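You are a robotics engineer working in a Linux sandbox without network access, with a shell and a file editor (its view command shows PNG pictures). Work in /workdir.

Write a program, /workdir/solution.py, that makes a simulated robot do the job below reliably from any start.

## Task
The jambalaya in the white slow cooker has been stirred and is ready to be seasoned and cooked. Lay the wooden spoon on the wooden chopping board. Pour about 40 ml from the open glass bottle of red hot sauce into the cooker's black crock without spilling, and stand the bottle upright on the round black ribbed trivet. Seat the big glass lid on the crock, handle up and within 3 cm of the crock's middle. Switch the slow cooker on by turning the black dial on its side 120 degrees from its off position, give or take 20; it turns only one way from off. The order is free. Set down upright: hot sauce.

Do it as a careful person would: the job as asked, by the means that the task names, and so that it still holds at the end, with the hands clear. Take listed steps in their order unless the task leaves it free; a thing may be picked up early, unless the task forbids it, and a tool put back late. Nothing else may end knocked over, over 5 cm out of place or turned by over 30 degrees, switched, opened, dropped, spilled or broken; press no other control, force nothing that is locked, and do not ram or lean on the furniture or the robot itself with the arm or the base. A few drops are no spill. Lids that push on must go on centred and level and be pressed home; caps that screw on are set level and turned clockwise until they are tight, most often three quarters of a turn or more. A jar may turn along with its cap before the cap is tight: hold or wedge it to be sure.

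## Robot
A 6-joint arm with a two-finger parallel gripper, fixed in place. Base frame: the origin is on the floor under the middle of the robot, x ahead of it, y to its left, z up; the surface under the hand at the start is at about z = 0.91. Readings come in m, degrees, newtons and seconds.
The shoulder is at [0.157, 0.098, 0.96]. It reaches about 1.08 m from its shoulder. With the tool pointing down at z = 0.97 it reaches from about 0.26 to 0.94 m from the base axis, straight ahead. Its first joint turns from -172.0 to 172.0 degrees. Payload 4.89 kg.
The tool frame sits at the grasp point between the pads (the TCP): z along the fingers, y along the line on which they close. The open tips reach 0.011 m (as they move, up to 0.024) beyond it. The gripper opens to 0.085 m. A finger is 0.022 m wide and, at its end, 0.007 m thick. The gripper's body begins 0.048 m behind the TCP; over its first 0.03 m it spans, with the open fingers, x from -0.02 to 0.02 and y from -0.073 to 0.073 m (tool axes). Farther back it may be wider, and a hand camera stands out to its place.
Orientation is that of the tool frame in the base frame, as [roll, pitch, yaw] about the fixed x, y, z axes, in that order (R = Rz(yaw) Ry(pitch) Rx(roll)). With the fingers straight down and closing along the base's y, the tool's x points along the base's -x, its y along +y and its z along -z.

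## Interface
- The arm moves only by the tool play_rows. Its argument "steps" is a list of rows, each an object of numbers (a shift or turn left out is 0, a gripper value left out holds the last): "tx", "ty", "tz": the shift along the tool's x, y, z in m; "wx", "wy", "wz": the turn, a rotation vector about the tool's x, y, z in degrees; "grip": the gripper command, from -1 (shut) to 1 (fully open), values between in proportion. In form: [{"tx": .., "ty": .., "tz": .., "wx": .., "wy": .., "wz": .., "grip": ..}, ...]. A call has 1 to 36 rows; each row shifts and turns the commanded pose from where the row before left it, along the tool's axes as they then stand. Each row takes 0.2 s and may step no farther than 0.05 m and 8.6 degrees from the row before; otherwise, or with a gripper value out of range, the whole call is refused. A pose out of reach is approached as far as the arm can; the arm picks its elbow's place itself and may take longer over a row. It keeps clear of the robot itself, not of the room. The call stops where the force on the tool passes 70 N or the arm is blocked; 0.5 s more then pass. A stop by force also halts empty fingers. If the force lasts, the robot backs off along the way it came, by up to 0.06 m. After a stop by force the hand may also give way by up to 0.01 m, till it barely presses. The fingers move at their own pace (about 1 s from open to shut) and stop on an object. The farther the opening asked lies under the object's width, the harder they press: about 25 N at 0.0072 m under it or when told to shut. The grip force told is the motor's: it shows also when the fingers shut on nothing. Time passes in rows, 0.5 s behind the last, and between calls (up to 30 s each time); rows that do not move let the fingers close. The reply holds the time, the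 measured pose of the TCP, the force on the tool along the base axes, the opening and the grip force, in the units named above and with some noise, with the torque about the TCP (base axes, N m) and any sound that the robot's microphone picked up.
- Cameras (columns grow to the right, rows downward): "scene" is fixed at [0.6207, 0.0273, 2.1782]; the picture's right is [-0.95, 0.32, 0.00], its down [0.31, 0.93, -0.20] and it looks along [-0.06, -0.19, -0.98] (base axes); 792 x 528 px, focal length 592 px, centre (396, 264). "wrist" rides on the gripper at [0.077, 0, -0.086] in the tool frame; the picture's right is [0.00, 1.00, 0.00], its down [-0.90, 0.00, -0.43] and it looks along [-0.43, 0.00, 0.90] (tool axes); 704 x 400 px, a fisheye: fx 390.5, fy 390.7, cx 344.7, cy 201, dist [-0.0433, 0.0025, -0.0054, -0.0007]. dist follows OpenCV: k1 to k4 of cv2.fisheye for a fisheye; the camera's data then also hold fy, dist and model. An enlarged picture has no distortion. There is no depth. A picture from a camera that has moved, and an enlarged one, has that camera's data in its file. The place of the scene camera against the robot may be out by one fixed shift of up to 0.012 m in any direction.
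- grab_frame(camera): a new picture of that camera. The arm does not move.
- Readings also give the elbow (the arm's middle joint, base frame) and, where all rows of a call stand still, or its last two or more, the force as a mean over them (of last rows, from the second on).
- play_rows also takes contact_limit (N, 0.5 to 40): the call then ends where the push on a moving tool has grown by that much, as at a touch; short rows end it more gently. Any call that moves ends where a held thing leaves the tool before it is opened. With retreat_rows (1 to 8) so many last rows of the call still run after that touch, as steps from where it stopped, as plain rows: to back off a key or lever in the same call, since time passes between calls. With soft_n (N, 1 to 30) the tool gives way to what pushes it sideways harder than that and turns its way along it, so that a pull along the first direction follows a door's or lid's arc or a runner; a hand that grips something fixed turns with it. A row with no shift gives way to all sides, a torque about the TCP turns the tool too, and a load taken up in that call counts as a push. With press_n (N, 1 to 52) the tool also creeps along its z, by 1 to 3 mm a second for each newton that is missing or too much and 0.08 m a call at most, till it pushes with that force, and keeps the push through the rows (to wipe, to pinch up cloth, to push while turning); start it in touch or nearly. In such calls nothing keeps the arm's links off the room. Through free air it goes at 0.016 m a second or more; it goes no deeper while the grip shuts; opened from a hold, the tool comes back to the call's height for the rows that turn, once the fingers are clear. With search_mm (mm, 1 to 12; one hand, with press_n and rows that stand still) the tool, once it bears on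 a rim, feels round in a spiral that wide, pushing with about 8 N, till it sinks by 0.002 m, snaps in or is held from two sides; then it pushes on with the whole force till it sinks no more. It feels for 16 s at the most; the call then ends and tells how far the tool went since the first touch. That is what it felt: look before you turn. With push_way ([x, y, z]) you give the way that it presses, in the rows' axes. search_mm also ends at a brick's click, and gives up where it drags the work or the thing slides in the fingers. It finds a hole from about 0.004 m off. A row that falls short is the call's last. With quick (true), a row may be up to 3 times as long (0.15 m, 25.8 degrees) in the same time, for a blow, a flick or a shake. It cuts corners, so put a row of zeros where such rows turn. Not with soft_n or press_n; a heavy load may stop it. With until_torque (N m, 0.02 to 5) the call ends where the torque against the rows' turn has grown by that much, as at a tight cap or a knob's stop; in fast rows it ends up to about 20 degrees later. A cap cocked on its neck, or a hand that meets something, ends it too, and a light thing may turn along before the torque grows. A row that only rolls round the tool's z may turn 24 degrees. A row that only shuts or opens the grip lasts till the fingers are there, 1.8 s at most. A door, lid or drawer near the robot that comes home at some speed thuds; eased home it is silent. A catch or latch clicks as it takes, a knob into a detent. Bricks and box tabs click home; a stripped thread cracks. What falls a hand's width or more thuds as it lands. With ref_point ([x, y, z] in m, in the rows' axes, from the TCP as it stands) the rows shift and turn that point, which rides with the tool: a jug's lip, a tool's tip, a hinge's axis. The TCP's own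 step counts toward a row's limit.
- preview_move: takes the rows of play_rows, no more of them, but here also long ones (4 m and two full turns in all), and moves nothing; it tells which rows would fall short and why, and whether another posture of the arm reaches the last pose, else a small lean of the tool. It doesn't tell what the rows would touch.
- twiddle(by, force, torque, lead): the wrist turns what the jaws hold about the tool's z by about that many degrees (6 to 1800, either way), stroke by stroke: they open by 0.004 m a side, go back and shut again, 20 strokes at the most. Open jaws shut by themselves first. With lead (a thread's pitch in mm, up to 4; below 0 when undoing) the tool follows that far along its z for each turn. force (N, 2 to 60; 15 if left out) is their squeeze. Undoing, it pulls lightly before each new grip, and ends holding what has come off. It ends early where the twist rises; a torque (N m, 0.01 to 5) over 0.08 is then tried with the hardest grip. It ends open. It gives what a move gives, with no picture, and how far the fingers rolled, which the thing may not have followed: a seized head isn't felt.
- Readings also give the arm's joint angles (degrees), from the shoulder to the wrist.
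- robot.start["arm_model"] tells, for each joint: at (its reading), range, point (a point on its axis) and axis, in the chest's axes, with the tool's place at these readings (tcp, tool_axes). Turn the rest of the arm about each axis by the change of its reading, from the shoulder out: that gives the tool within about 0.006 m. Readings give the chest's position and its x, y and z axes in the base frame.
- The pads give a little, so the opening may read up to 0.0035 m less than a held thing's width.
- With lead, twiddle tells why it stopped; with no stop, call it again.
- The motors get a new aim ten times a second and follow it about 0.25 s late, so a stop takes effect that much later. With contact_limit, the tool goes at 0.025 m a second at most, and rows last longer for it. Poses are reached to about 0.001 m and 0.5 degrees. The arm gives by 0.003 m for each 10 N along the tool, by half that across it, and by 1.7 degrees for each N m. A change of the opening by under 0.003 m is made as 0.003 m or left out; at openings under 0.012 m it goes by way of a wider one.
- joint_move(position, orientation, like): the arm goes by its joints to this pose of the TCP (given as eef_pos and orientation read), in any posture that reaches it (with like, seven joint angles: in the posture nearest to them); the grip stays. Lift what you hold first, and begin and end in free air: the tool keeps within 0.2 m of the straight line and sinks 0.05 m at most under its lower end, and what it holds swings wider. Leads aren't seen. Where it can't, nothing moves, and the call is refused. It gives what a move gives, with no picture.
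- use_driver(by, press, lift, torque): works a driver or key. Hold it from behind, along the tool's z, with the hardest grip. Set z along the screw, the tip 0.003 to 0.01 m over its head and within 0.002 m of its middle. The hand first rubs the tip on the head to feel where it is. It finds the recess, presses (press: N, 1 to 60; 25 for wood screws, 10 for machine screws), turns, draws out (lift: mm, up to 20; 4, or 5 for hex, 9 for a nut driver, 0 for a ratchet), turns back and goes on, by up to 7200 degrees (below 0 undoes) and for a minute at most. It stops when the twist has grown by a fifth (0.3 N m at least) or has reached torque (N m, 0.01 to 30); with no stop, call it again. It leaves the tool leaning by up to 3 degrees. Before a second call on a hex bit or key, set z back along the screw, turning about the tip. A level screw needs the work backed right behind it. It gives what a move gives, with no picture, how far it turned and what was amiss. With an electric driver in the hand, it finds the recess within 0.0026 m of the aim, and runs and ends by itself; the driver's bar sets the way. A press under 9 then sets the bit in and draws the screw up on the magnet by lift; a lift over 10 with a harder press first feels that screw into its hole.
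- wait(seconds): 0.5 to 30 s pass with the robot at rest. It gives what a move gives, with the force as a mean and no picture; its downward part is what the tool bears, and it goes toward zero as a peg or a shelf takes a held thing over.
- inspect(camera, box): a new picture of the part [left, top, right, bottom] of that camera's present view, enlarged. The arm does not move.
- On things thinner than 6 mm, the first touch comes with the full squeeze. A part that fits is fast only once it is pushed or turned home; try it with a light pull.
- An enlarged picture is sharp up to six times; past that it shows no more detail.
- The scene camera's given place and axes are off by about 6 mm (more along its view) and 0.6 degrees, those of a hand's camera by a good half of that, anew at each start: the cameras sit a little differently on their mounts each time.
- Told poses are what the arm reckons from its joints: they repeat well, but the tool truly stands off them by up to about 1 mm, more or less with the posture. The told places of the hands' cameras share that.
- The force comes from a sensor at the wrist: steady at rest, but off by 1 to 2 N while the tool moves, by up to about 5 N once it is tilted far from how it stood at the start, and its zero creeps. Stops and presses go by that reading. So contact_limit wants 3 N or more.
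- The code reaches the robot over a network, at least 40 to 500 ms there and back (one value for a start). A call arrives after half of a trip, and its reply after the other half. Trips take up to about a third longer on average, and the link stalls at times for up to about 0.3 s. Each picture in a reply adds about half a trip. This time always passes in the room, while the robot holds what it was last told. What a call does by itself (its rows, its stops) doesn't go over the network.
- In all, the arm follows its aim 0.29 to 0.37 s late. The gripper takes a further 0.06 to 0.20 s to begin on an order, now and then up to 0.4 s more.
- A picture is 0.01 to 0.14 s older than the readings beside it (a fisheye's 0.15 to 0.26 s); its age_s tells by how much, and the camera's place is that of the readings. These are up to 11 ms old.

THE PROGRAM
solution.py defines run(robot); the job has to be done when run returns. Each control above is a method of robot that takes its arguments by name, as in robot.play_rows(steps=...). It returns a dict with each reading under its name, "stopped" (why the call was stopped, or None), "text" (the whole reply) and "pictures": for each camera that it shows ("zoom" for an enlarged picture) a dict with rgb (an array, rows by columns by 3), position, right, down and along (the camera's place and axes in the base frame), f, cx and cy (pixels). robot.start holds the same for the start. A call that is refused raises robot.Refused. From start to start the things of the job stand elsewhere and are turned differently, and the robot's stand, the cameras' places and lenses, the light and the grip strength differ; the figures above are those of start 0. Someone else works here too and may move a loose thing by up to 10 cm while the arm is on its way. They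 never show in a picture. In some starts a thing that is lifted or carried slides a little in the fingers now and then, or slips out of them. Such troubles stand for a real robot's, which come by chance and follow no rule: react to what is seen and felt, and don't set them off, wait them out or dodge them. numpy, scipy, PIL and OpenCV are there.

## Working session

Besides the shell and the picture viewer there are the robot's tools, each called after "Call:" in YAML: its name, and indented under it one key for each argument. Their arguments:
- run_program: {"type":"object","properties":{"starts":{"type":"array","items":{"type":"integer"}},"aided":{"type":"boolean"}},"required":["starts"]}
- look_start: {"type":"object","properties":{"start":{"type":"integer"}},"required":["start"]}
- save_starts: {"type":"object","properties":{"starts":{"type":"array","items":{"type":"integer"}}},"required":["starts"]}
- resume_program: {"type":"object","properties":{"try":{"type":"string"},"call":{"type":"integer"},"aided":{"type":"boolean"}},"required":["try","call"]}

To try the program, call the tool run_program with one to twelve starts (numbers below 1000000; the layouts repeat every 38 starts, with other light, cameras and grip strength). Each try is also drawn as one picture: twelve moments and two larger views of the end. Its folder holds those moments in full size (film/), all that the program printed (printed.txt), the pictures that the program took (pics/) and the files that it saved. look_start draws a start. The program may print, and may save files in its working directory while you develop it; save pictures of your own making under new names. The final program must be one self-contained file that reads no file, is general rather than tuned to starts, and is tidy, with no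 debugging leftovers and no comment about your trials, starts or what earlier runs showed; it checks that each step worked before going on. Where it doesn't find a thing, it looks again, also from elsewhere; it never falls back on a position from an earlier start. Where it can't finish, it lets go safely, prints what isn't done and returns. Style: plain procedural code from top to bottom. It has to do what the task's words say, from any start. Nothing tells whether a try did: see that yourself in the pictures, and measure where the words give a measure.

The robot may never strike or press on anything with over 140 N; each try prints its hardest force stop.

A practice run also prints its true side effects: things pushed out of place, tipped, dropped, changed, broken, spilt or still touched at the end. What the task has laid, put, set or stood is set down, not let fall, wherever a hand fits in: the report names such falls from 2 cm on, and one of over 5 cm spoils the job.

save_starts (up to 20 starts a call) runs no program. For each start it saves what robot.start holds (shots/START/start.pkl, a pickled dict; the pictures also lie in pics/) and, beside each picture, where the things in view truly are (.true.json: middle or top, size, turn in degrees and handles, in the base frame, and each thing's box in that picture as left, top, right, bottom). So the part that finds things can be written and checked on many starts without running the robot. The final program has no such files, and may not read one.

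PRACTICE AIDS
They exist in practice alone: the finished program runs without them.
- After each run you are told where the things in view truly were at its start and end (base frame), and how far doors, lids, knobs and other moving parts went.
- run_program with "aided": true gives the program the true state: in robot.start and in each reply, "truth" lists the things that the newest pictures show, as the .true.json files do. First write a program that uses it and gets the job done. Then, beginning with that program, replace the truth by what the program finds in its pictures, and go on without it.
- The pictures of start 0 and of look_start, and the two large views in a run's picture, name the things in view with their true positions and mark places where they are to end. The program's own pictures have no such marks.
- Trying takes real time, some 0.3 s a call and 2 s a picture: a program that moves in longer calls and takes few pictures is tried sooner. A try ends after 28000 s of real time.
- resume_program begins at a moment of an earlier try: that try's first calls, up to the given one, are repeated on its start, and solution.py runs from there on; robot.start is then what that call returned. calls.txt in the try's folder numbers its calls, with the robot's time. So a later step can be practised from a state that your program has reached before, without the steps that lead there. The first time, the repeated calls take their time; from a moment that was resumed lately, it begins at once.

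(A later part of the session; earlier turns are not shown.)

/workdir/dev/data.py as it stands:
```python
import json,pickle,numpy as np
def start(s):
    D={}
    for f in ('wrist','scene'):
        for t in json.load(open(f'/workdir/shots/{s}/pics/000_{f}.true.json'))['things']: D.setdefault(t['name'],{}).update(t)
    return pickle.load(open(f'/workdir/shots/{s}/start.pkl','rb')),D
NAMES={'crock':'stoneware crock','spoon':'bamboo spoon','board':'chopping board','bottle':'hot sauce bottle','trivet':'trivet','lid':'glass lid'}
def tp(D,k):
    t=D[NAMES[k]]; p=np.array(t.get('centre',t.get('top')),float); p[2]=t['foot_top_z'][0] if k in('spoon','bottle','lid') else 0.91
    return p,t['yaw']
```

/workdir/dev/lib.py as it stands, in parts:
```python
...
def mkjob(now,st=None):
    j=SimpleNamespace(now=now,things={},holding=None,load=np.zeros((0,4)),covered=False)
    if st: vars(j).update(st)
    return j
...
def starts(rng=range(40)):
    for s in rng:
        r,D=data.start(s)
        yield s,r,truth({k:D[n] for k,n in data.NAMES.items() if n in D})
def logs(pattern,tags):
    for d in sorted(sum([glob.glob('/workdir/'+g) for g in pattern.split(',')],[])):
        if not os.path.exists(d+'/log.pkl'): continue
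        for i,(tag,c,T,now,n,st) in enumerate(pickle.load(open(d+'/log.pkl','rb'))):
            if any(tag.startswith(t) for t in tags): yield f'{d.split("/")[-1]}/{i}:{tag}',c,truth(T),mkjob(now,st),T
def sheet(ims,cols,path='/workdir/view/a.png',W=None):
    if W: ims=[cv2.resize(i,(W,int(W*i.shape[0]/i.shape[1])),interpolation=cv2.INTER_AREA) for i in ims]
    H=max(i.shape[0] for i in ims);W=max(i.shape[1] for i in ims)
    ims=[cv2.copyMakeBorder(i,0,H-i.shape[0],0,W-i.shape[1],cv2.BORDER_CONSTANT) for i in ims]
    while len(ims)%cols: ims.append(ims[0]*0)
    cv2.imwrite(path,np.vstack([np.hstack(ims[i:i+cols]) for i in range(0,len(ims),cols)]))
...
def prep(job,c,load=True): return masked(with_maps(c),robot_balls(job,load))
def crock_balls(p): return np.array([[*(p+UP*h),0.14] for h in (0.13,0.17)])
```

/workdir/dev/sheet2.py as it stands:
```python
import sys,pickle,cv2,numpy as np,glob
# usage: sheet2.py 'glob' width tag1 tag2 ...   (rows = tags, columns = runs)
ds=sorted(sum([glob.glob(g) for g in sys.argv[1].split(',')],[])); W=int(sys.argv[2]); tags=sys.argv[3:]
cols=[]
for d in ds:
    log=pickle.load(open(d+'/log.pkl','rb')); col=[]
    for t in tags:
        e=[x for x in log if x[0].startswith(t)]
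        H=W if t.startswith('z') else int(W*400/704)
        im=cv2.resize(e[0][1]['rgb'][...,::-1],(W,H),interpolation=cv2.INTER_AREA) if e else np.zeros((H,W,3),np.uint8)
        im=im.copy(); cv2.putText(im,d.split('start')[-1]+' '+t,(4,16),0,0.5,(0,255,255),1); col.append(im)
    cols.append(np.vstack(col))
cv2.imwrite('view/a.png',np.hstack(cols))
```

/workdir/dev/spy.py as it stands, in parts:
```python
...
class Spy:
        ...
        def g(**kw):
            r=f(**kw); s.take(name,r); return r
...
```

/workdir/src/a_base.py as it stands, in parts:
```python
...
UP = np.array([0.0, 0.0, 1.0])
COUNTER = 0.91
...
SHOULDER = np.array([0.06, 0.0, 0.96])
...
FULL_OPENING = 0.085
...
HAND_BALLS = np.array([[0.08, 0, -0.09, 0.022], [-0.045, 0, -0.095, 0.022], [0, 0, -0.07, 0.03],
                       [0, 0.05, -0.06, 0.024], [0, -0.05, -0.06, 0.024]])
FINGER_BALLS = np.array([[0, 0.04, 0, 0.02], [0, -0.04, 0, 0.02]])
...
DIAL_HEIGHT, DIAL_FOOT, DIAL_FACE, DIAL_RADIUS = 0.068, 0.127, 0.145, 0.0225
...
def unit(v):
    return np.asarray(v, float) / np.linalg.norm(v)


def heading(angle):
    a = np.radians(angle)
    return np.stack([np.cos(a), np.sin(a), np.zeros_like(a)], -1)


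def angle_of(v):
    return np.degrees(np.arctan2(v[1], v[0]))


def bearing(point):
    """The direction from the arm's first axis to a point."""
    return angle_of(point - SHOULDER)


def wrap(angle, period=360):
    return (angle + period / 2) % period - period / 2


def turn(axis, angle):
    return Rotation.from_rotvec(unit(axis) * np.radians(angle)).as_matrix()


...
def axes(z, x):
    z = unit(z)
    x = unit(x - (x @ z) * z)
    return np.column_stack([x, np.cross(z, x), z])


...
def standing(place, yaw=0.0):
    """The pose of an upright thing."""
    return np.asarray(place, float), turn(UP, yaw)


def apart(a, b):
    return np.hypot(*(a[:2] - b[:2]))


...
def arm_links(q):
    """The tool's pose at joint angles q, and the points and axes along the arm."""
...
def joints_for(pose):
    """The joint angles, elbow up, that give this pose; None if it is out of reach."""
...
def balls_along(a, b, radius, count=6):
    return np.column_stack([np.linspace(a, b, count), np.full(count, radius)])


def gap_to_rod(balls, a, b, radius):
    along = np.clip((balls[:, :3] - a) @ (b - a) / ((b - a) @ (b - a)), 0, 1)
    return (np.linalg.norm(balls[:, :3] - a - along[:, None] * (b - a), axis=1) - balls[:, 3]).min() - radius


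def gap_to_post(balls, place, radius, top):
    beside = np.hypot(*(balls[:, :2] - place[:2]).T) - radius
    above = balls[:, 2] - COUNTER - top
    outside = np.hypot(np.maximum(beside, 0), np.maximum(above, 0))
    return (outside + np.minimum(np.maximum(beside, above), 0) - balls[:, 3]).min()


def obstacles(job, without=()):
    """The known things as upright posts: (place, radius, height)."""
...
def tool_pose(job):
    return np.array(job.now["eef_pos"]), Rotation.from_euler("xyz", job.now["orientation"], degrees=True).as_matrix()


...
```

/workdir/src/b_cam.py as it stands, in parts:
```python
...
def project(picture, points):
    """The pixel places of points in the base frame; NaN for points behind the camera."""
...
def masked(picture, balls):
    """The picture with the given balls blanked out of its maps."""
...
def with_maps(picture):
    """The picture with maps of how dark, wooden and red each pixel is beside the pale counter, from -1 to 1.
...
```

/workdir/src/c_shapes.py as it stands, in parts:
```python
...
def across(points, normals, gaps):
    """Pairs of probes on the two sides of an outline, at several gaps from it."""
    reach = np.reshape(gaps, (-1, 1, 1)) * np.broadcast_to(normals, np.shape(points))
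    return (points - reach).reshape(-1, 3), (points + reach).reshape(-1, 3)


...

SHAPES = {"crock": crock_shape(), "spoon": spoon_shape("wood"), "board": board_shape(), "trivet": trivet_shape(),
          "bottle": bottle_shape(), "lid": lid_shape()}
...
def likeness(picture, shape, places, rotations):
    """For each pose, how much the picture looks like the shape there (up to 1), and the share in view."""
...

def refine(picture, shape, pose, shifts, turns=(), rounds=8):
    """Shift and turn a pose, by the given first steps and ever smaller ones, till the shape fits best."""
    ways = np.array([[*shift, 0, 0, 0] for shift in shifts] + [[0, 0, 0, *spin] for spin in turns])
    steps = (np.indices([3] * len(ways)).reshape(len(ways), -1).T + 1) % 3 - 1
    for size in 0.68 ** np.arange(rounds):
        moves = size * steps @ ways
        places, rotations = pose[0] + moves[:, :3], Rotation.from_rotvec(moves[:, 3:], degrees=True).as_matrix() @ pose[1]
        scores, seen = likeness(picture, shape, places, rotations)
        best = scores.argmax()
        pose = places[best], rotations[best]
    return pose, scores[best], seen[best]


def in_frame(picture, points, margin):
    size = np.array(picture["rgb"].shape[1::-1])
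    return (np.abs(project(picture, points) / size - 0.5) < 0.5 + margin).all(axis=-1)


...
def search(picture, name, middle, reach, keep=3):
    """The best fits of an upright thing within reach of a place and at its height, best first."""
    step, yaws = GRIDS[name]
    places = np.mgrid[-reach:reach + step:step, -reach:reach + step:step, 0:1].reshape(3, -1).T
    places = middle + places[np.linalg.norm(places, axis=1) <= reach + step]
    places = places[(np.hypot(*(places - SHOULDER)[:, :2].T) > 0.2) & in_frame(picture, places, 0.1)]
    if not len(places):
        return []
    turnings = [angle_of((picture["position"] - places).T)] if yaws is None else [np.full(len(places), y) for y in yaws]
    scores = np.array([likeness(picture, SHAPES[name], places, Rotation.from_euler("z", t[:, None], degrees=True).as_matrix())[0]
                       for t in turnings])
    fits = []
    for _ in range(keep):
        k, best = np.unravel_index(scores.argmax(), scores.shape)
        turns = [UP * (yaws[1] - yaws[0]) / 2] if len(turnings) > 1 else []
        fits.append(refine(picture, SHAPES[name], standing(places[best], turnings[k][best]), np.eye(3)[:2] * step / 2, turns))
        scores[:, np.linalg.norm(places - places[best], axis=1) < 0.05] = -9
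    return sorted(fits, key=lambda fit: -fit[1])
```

```bash
cd /workdir && cat > dev/t_fing.py <<'E'
from lib import *
def finger_shape(opening,tip=0.009):
    gaps=[0.0006,0.0015,0.003]; half=opening/2
    ends_=np.array([[x,s*(half+y),tip] for s in (1,-1) for x,y in ((0.011,0.005),(0.011,0.002),(0.007,0),(0.002,0),(-0.003,0),(-0.008,0))])
    back=np.array([[-0.011,s*half,z] for s in (1,-1) for z in tip-np.linspace(0.004,0.03,6)])
    return [(0.5,'dark',*across(ends_,[0,0,1],gaps)),(0.5,'dark',*across(back,[-1,0,0],gaps))]
ims=[]
def do(n,c,job,draw=False):
    v=with_maps(c); t=tool_pose(job); sh=finger_shape(job.now['opening'])
    p,sc,seen=refine(v,sh,t,t[1].T*0.003,rounds=9)
    d=-t[1].T@(p[0]-t[0]); print(n,(d*1000).round(1),round(sc,2))
    if draw:
        im=cv2.resize(c['rgb'][230:,200:520,::-1],None,fx=3,fy=3,interpolation=cv2.INTER_CUBIC)
        for w,m,a,b in sh:
            for P,col in((a,(0,255,0)),(b,(0,0,255))):
                for u,v_ in project(c,p[0]+P@p[1].T): cv2.circle(im,(int((u+.5-200)*3),int((v_+.5-230)*3)),1,col,-1)
        ims.append(im)
for n,c,T,job,_ in logs('runs/014*',['crock:','lid:','lidput','bottlefar','spoonpre']): do(n,c,job,'crock' in n)
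sheet(ims,2)
for s,r,T in starts(range(12)): do(s,r['pictures']['wrist'],mkjob(r))
E
cd dev; python t_fing.py
```

```text
014_start1/2:crock:wrist [ 0.8 -0.2 -0. ] 0.31
014_start1/3:spoonpre:wrist [-4.9  2.4  5.4] 0.4
014_start1/9:bottlefar:wrist [-3.9  2.5  5.9] 0.49
014_start1/24:lid:wrist [1.4 0.  1. ] 0.38
014_start1/28:lidput:wrist [-4.3  2.4  5.6] 0.63
014_start2/2:crock:wrist [2.5 2.1 1.7] 0.63
014_start2/3:spoonpre:wrist [2.4 1.8 1.7] 0.4
014_start2/9:bottlefar:wrist [2.9 2.2 2.3] 0.52
014_start2/24:lid:wrist [2.9 2.1 1.9] 0.69
014_start2/28:lidput:wrist [2.2 2.  2.4] 0.59
014_start22/2:crock:wrist [-2.4  4.   1.2] 0.67
014_start22/3:spoonpre:wrist [-2.2  3.5  2. ] 0.38
014_start22/9:bottlefar:wrist [-2.   4.2  1.7] 0.51
014_start22/24:lid:wrist [-2.3  4.3  1.3] 0.67
014_start22/28:lidput:wrist [-1.4  3.5  1.3] 0.64
014_start5/2:crock:wrist [-1.5  3.6 -2.1] 0.68
014_start5/3:spoonpre:wrist [-1.4  3.7 -5.8] 0.48
014_start5/9:bottlefar:wrist [ 0.1  3.9 -1.5] 0.5
014_start5/24:lid:wrist [-1.7  3.5 -2.4] 0.69
014_start5/28:lidput:wrist [-1.9  3.5 -2.6] 0.54
0 [ 1.9 -3.8 -8.3] 0.62
1 [-4.2  2.8  6. ] 0.62
2 [2.1 1.9 2. ] 0.57
3 [-1.  -2.7 -1.1] 0.27
4 [-3.4  3.  -2.7] 0.36
5 [-1.2  3.7 -2.8] 0.61
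6 [-1.9  1.  -1.8] 0.58
7 [ 1.1  0.  -2. ] 0.54
8 [-0.1  0.4  1. ] 0.46
9 [0.1 2.2 1.9] 0.74
10 [-3.4 -1.4  0.9] 0.76
11 [-4.7  0.2 -2.5] 0.57
```

View /workdir/view/a.png

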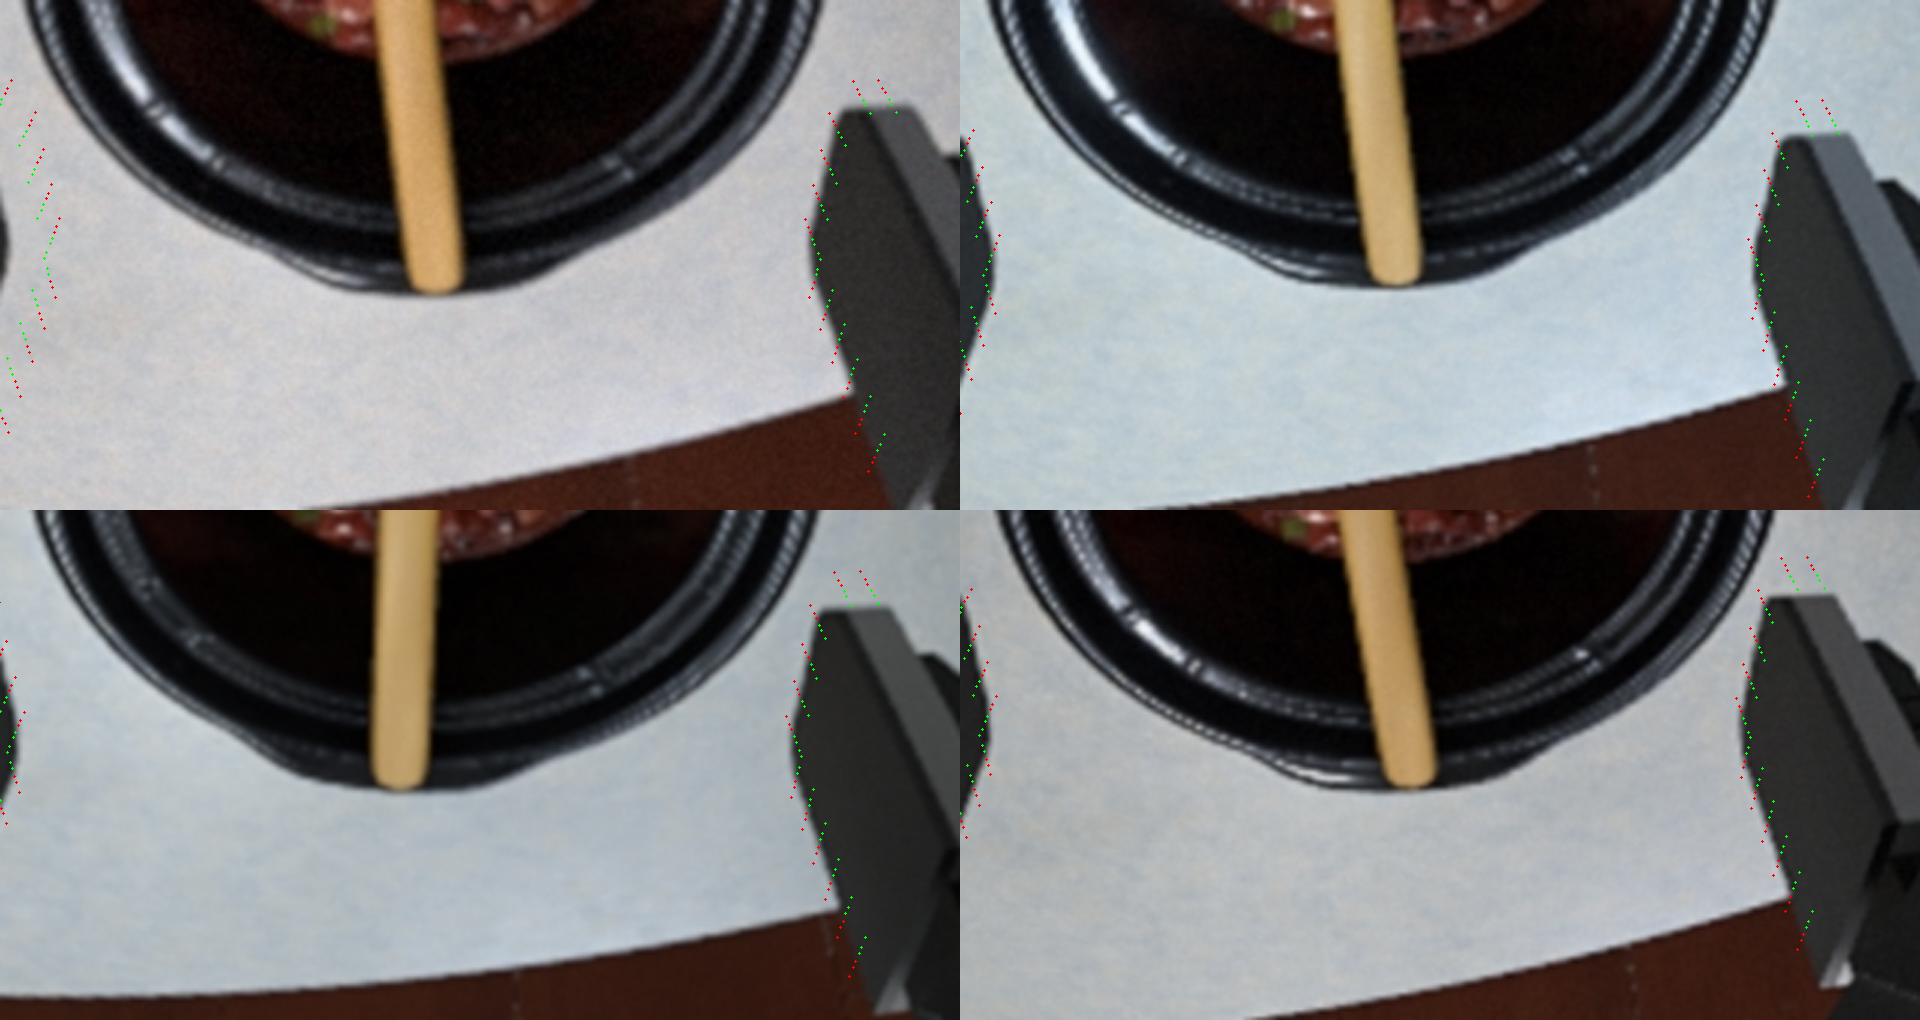

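```bash
cd /workdir && python - <<'E'
s=open('src/c_shapes.py').read()
a=s.index('def refine'); b=s.index('def in_frame')
s=s[:a]+'''def refine(picture, shape, pose, shifts, turns=(), spread=1):
    """Shift and turn a pose till the shape fits best: first by up to spread of the given steps, then by ever less."""
    ways = np.array([[*shift, 0, 0, 0] for shift in shifts] + [[0, 0, 0, *spin] for spin in turns])
    for size in 0.7 ** np.arange(9):
        steps = (np.indices([2 * spread + 1] * len(ways)).reshape(len(ways), -1).T + spread) % (2 * spread + 1) - spread
        moves = size * steps @ ways
        places, rotations = pose[0] + moves[:, :3], Rotation.from_rotvec(moves[:, 3:], degrees=True).as_matrix() @ pose[1]
        scores, seen = likeness(picture, shape, places, rotations)
        best, spread = scores.argmax(), 1
        pose = places[best], rotations[best]
    return SimpleNamespace(pose=pose, place=pose[0], score=scores[best], seen=seen[best])


'''+s[b:]
s=s.replace("key=lambda fit: -fit[1])","key=lambda fit: -fit.score)")
s=s.replace('''SHAPES = {''','''def fingers_shape():
    """The ends and inner edges of the open pads, in the tool's axes."""
    gaps, half = [0.0006, 0.0015, 0.003], FULL_OPENING / 2
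    tips = [[x, sign * (half + y), 0.009] for sign in (1, -1)
            for x, y in ((0.011, 0.005), (0.011, 0.002), (0.007, 0), (0.002, 0), (-0.003, 0), (-0.008, 0))]
    edges = [[-0.011, sign * half, z] for sign in (1, -1) for z in np.linspace(-0.015, 0.006, 6)]
    return [(0.5, "dark", *across(tips, [0, 0, 1], gaps)), (0.5, "dark", *across(edges, [-1, 0, 0], gaps))]


SHAPES = {''')
open('src/c_shapes.py','w').write(s)
s=open('dev/lib.py').read()+'''
def calib(c,job):
    t=tool_pose(job); f=refine(with_maps(c),fingers_shape(),t,t[1].T*0.002,spread=5); return t[1].T@(t[0]-f.place),f.score
CAL={}
def calibrated(n,c,job):
    d=n.split('/')[0]
    if d not in CAL: CAL[d]=max([calib(cc,j) for _,cc,_,j,_ in logs('runs/'+d,['']) if cc.get('model')=='fisheye' and j.now['opening']>0.084][:6],key=lambda x:x[1])[0]
    return {**c,'position':c['position']+tool_pose(job)[1]@CAL[d]} if np.linalg.norm(c['position']-tool_pose(job)[0])<0.2 else c
'''
open('dev/lib.py','w').write(s)
E
cat > dev/t_wrist.py <<'E'
from lib import *
rng=np.random.default_rng(0)
pat=sys.argv[1]
for spec in sys.argv[2:]:
    tag,k=spec.split('=')
    for n,c,T,job,_ in logs(pat,[tag]):
        out=[]
        for cal in (0,1):
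            v=prep(job,calibrated(n,c,job) if cal else c); p,y=T[k]
            if k not in('crock','spoon'): v=masked(v,crock_balls(T['crock'][0])) if 'scene' in n else v
            t=time.time(); fits=search(v,k,p+heading(rng.uniform(0,360))*0.08,0.14)
            f=fits[0]; e=f.place-p; look=unit((p-c['position'])*[1,1,0]); bad=[g.score for g in fits if apart(g.place,f.place)>0.05]
            out.append('%.2f seen %.2f next %.2f  along %5.1f side %5.1f yaw %5.1f'%(f.score,f.seen,max(bad+[-1]),e@look*1e3,e@np.cross(UP,look)*1e3,wrap(angle_of(f.pose[1][:,0])-y,360 if k=='spoon' else 180) if k not in('bottle','trivet') else 0))
        print('%-34s %-6s'%(n,k),out[0][25:],'|',out[1],'%.2fs'%(time.time()-t))
E
cd dev; python t_wrist.py 'runs/014*' crock:=crock lidput=crock crock:=spoon spoonpre=spoon board:w=board board:s=board bottlefar=bottle bottlepre=bottle trivet:w=trivet trivet:s=trivet lid:=lid lidpre=lid
```

```text
014_start1/2:crock:wrist           crock    along  -3.9 side  -2.9 yaw  -0.5 | 0.69 seen 0.93 next -1.00  along   0.1 side  -0.3 yaw   0.5 0.04s
014_start2/2:crock:wrist           crock    along   1.5 side  -3.3 yaw  -0.5 | 0.72 seen 0.93 next -1.00  along  -1.8 side  -1.1 yaw  -1.2 0.04s
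014_start22/2:crock:wrist          crock    along  -1.8 side  -4.6 yaw  -8.9 | 0.71 seen 0.94 next -1.00  along  -0.8 side  -0.7 yaw  -8.4 0.05s
014_start5/2:crock:wrist           crock    along   0.7 side  -3.7 yaw  -1.7 | 0.67 seen 0.91 next -1.00  along   4.7 side   0.6 yaw -13.9 0.05s
014_start1/28:lidput:wrist         crock    along  -3.2 side  -3.2 yaw  -3.3 | 0.70 seen 0.97 next -1.00  along   4.5 side   0.2 yaw   4.5 0.05s
014_start2/28:lidput:wrist         crock    along   3.3 side  -4.2 yaw   4.2 | 0.75 seen 0.97 next -1.00  along  -0.2 side  -2.3 yaw   3.0 0.05s
014_start22/28:lidput:wrist        crock   along   0.1 side  -4.9 yaw   3.1 | 0.75 seen 0.97 next -1.00  along   1.2 side  -0.9 yaw   1.9 0.05s
014_start5/28:lidput:wrist         crock    along   2.6 side  -4.3 yaw  -1.1 | 0.70 seen 0.96 next -1.00  along   5.1 side  -0.2 yaw   6.8 0.05s
014_start1/2:crock:wrist           spoon   along   3.7 side  -3.0 yaw  -0.1 | 0.85 seen 1.00 next 0.43  along   6.3 side  -0.1 yaw  -0.2 0.41s
014_start2/2:crock:wrist           spoon   along   3.2 side  -3.6 yaw  -0.1 | 0.84 seen 1.00 next 0.43  along   0.6 side  -1.1 yaw  -0.3 0.43s
014_start22/2:crock:wrist          spoon   along  -0.2 side  -4.9 yaw  -0.1 | 0.89 seen 1.00 next 0.49  along   1.3 side  -1.2 yaw  -0.2 0.40s
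014_start5/2:crock:wrist           spoon   along   2.6 side  -3.2 yaw  -0.1 | 0.86 seen 1.00 next 0.48  along   8.0 side   0.9 yaw  -0.3 0.42s
014_start1/3:spoonpre:wrist        spoon   along  12.4 side  -2.4 yaw  -0.0 | 0.80 seen 0.81 next 0.55  along   3.5 side  -0.6 yaw   0.3 0.37s
014_start2/3:spoonpre:wrist        spoon   along  22.3 side  -3.6 yaw   0.5 | 0.81 seen 0.81 next 0.64  along  -5.0 side  -0.5 yaw   0.0 0.39s
014_start22/3:spoonpre:wrist       spoon   along   9.8 side  -3.5 yaw  -0.2 | 0.80 seen 0.79 next 0.64  along  -4.1 side   0.1 yaw  -0.3 0.29s
014_start5/3:spoonpre:wrist        spoon   along   4.0 side  -3.3 yaw  -0.7 | 0.83 seen 0.75 next 0.53  along   6.7 side  -0.5 yaw   0.0 0.28s
014_start1/5:board:wrist           board   along  -9.3 side   1.5 yaw   3.0 | 0.43 seen 0.37 next 0.38  along -33.4 side -10.6 yaw   3.0 0.03s
014_start2/5:board:wrist           board   along -76.1 side  -2.0 yaw   3.0 | 0.39 seen 0.39 next 0.39  along   6.4 side   0.4 yaw   2.7 0.03s
014_start22/5:board:wrist          board   along -37.1 side  -2.6 yaw   2.5 | 0.42 seen 0.38 next 0.40  along -35.3 side  -0.1 yaw   3.0 0.03s
014_start5/5:board:wrist           board   along   7.6 side  -3.1 yaw   3.0 | 0.45 seen 0.41 next 0.42  along   9.8 side  -7.1 yaw   3.0 0.03s
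014_start1/6:board:scene           board   along  -4.2 side   9.3 yaw   2.6 | 0.65 seen 0.81 next 0.38  along  -3.3 side   7.7 yaw   2.1 0.03s
014_start2/6:board:scene           board   along -15.6 side -10.9 yaw   3.6 | 0.57 seen 1.00 next 0.36  along -16.5 side -11.3 yaw   3.9 0.03s
014_start22/6:board:scene          board   along -10.6 side  -2.5 yaw   3.1 | 0.65 seen 0.77 next 0.39  along  -9.7 side  -3.1 yaw   3.5 0.03s
014_start5/6:board:scene           board   along  -4.0 side -15.8 yaw   2.8 | 0.47 seen 0.44 next 0.34  along  -3.5 side -16.0 yaw   3.0 0.02s
014_start1/9:bottlefar:wrist       bottle  along   5.0 side  -3.9 yaw   0.0 | 0.77 seen 1.00 next 0.11  along   7.1 side  -1.3 yaw   0.0 0.03s
014_start2/9:bottlefar:wrist       bottle  along  19.2 side   1.7 yaw   0.0 | 0.54 seen 1.00 next 0.15  along   1.6 side  -0.9 yaw   0.0 0.03s
014_start22/9:bottlefar:wrist      bottle  along   0.2 side  -3.3 yaw   0.0 | 0.76 seen 1.00 next 0.26  along   2.7 side   0.3 yaw   0.0 0.03s
014_start5/9:bottlefar:wrist       bottle  along   1.5 side  -4.9 yaw   0.0 | 0.62 seen 1.00 next 0.27  along   7.7 side  -1.4 yaw   0.0 0.03s
014_start1/10:bottlepre:wrist      bottle  along -11.5 side  -3.9 yaw   0.0 | 0.77 seen 1.00 next 0.23  along   4.2 side  -1.6 yaw   0.0 0.03s
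014_start2/10:bottlepre:wrist      bottle  along   2.7 side  -2.4 yaw   0.0 | 0.58 seen 1.00 next 0.37  along  -4.1 side  -0.6 yaw   0.0 0.03s
014_start22/10:bottlepre:wrist     bottle  along  -4.5 side  -3.0 yaw   0.0 | 0.79 seen 1.00 next 0.29  along  -4.4 side   0.4 yaw   0.0 0.03s
014_start5/10:bottlepre:wrist      bottle  along  -1.7 side  -4.5 yaw   0.0 | 0.64 seen 1.00 next 0.47  along   3.7 side  -0.8 yaw   0.0 0.02s
014_start1/21:trivet:wrist         trivet  along   0.4 side   2.0 yaw   0.0 | 0.64 seen 0.58 next 0.18  along   6.5 side   0.8 yaw   0.0 0.01s
014_start2/21:trivet:wrist         trivet  along   4.7 side  -1.0 yaw   0.0 | 0.64 seen 0.58 next 0.22  along   2.0 side   0.8 yaw   0.0 0.01s
014_start22/21:trivet:wrist        trivet  along   0.7 side  -1.8 yaw   0.0 | 0.61 seen 0.60 next -1.00  along   6.0 side   1.7 yaw   0.0 0.01s
014_start5/21:trivet:wrist         trivet  along   3.0 side  -3.1 yaw   0.0 | 0.59 seen 0.62 next 0.19  along   8.0 side   1.6 yaw   0.0 0.01s
014_start1/22:trivet:scene         trivet  along  -7.6 side  -1.4 yaw   0.0 | 0.72 seen 1.00 next -1.00  along  -7.6 side  -0.8 yaw   0.0 0.01s
014_start2/22:trivet:scene         trivet   along -17.5 side  -5.0 yaw   0.0 | 0.67 seen 0.86 next -1.00  along -17.9 side  -4.7 yaw   0.0 0.01s
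014_start22/22:trivet:scene        trivet  along  -2.7 side  -4.7 yaw   0.0 | 0.68 seen 0.88 next -1.00  along  -2.7 side  -4.7 yaw   0.0 0.01s
014_start5/22:trivet:scene         trivet   along   7.5 side  16.2 yaw   0.0 | 0.60 seen 0.92 next 0.25  along   7.2 side  16.5 yaw   0.0 0.01s
014_start1/24:lid:wrist            lid     along  -1.4 side  -0.6 yaw -53.5 | 0.79 seen 1.00 next 0.31  along   0.5 side  -0.1 yaw -65.5 0.08s
014_start2/24:lid:wrist            lid     along   0.6 side  -1.3 yaw  -0.9 | 0.73 seen 1.00 next 0.41  along  -3.0 side   1.3 yaw   0.9 0.08s
014_start22/24:lid:wrist           lid     along  -1.0 side  -1.3 yaw  15.4 | 0.73 seen 1.00 next 0.20  along  -1.6 side   0.3 yaw -20.5 0.08s
014_start5/24:lid:wrist            lid     along  -1.1 side  -2.9 yaw -84.7 | 0.82 seen 1.00 next 0.19  along   1.1 side   1.2 yaw -84.4 0.08s
014_start1/25:lidpre:wrist         lid     along  -4.4 side  -0.5 yaw  -6.4 | 0.66 seen 0.94 next 0.29  along  -1.7 side   0.4 yaw  -3.3 0.07s
014_start2/25:lidpre:wrist         lid     along  -1.9 side  -0.2 yaw  -6.7 | 0.65 seen 0.94 next 0.21  along  -5.3 side   1.2 yaw  -5.3 0.08s
014_start22/25:lidpre:wrist        lid     along  -5.1 side  -5.3 yaw  -3.0 | 0.65 seen 0.94 next 0.34  along  -2.6 side  -1.7 yaw  -3.3 0.08s
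014_start5/25:lidpre:wrist         lid     along  -5.5 side  -3.5 yaw  -0.4 | 0.65 seen 0.94 next 0.24  along  -1.0 side   0.9 yaw  -2.6 0.08s
```

```bash
cd /workdir && cat > dev/t_dialopt.py <<'E'
from lib import *
def gaps(job,q):
    (tcp, rotation), (elbow, wrist1, wrist2, wrist3, side, link) = arm_links(q)
    z = rotation[:, 2]
    wrist = np.vstack([balls_along(wrist1 - 0.025 * side, wrist2, 0.043),balls_along(wrist2 - 0.025 * link, wrist3, 0.043),balls_along(wrist3 - 0.025 * z, tcp - 0.11 * z, 0.041)])
    hand = np.vstack([HAND_BALLS, FINGER_BALLS]); hand = np.column_stack([tcp + hand[:, :3] @ rotation.T, hand[:, 3]])
    fore=balls_along(elbow, wrist1, 0.043, 12); h=hand[:5]
    g={'self':gap_to_rod(hand, elbow, wrist1, 0.043),'floorW':(wrist[:,2]-wrist[:,3]).min()-COUNTER,'floorH':(h[:,2]-h[:,3]).min()-COUNTER,'q5':(170-q[4])/300,'q3':(q[2]-12)/300,'q6':(175-abs(q[5]))/300,'q4':min(q[3]+66,273-q[3])/300}
    for nm,b in(('fore',fore),('wrist',wrist),('hand',h)): g['crock-'+nm]=min(gap_to_post(b,*p) for p in obstacles(job))
    g['dish']=gap_to_post(np.vstack([wrist,h,fore]),job.dish,0.11,0.045)
    return g
def dial_pose(D,n,tilt,az,cam):
    R=turn(-n,az)@axes(-n*np.cos(np.radians(tilt))-UP*np.sin(np.radians(tilt)),UP*cam)
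    tip=0.0205*np.cos(np.radians(tilt))+0.011*np.sin(np.radians(tilt))+0.002
    return D+n*tip+(R[:,2]-n*(R[:,2]@n))*-0.014,R
seen=set()
for s,r,T in starts():
    c,y=T['crock']; key=tuple(c.round(2))
    if key in seen: continue
    seen.add(key); job=mkjob(r); job.things={'crock':standing(c,y)}; job.covered=True; job.dish=c+turn(UP,y-161)@[-0.045,0.475,0]
    n=heading(y-90); D=c+UP*DIAL_HEIGHT+n*DIAL_FOOT
    print(s,c,'rel',round(y-90-bearing(c)),'r',round(apart(c,SHOULDER),3))
    for stroke in (30,20):
        res=[]
        for tilt in (10,15,20,25,30,35):
            for az in range(-50,60,5):
                for cam in (1,-1):
                    qs=[joints_for(dial_pose(D,n,tilt,az+x,cam)) for x in (0,stroke/2,stroke)]
                    if any(q is None for q in qs): continue
                    gs=[gaps(job,q) for q in qs]; m=min((v,k) for g in gs for k,v in g.items())
                    res.append((round(m[0]*1000),tilt,az,cam,m[1]))
        res.sort(reverse=True); print('   ',stroke,[max(r for r in res if r[1]==t) for t in (15,20,25,30,35) if any(r[1]==t for r in res)])
E
cd dev; python t_dialopt.py | sed "s/'//g"; cd ..;  python dev/sheet2.py 'runs/014_start[125]' 620 dial: dialpre dialopen dialend
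```

```text
0 [ 0.75 -0.2   0.91] rel 87 r 0.718
    30 [(3, 15, 35, -1, q6), (7, 20, -10, -1, floorH), (16, 25, -20, -1, self), (21, 30, -20, -1, crock-wrist), (19, 35, -20, -1, crock-wrist)]
    20 [(0, 15, 50, -1, q5), (7, 20, -5, -1, floorH), (18, 25, -15, -1, floorH), (25, 30, -20, -1, crock-wrist), (26, 35, -20, -1, crock-wrist)]
1 [ 0.75 -0.25  0.91] rel 91 r 0.734
    30 [(-2, 15, 30, -1, self), (7, 20, -10, -1, floorH), (18, 25, -25, -1, floorH), (22, 30, -20, -1, crock-wrist), (21, 35, 5, -1, crock-wrist)]
    20 [(-2, 15, 25, -1, self), (7, 20, -5, -1, floorH), (18, 25, -15, -1, floorH), (26, 30, -25, -1, crock-wrist), (24, 35, -20, -1, crock-wrist)]
4 [ 0.8  -0.25  0.91] rel 90 r 0.781
    30 [(-2, 15, 30, -1, self), (5, 20, -5, -1, self), (11, 25, -5, -1, self), (17, 30, -5, -1, self), (21, 35, 5, -1, crock-wrist)]
    20 [(-2, 15, 25, -1, self), (7, 20, -5, -1, q3), (14, 25, -5, -1, self), (21, 30, -5, -1, self), (20, 35, 20, -1, self)]
5 [ 0.8  -0.3   0.91] rel 93 r 0.798
    30 [(-4, 15, 15, -1, self), (7, 20, -5, -1, floorH), (15, 25, -10, -1, self), (22, 30, -10, -1, self), (24, 35, 15, -1, crock-wrist)]
    20 [(-3, 15, 20, -1, self), (7, 20, 5, -1, floorH), (17, 25, -5, -1, self), (24, 30, -5, -1, self), (25, 35, 25, -1, self)]
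7 [ 0.75 -0.35  0.91] rel 98 r 0.774
    30 [(2, 15, -40, 1, self), (8, 20, 15, -1, floorH), (18, 25, 10, -1, floorH), (27, 30, -5, -1, self), (29, 35, 10, -1, crock-wrist)]
    20 [(7, 15, -40, 1, self), (11, 20, -35, 1, self), (19, 25, 20, -1, floorH), (27, 30, 5, -1, self), (32, 35, 20, -1, self)]
10 [ 0.75 -0.3   0.91] rel 94 r 0.752
    30 [(-4, 15, 15, -1, self), (7, 20, -5, -1, floorH), (18, 25, -20, -1, floorH), (25, 30, -20, -1, crock-wrist), (25, 35, 15, -1, crock-wrist)]
    20 [(-3, 15, 20, -1, self), (7, 20, 5, -1, floorH), (18, 25, -15, -1, floorH), (25, 30, -15, -1, crock-wrist), (26, 35, 20, -1, self)]
15 [ 0.8  -0.2   0.91] rel 86 r 0.767
    30 [(3, 15, 35, -1, q5), (2, 20, 5, -1, self), (8, 25, 0, -1, self), (13, 30, 0, -1, self), (18, 35, -5, -1, crock-wrist)]
    20 [(-1, 15, 50, -1, q5), (6, 20, 5, -1, self), (12, 25, 0, -1, self), (18, 30, 0, -1, self), (17, 35, 15, -1, crock-wrist)]
16 [ 0.75 -0.15  0.91] rel 83 r 0.706
    30 [(4, 15, 40, -1, floorH), (7, 20, 5, -1, floorH), (16, 25, -15, -1, self), (20, 30, -15, -1, crock-wrist), (17, 35, -15, -1, crock-wrist)]
    20 [(7, 15, 45, -1, floorH), (7, 20, 15, -1, self), (18, 25, -15, -1, floorH), (25, 30, -15, -1, crock-wrist), (25, 35, -15, -1, crock-wrist)]
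22 [0.672 0.389 0.91 ] rel -276 r 0.725
    30 [(1, 15, 45, -1, floorH), (7, 20, -5, -1, floorH), (11, 25, -5, -1, self), (18, 30, -10, -1, self), (15, 35, 0, -1, crock-wrist)]
    20 [(7, 15, 45, -1, floorH), (7, 20, 10, -1, floorH), (15, 25, -5, -1, self), (22, 30, -10, -1, crock-wrist), (20, 35, -10, -1, crock-wrist)]
```

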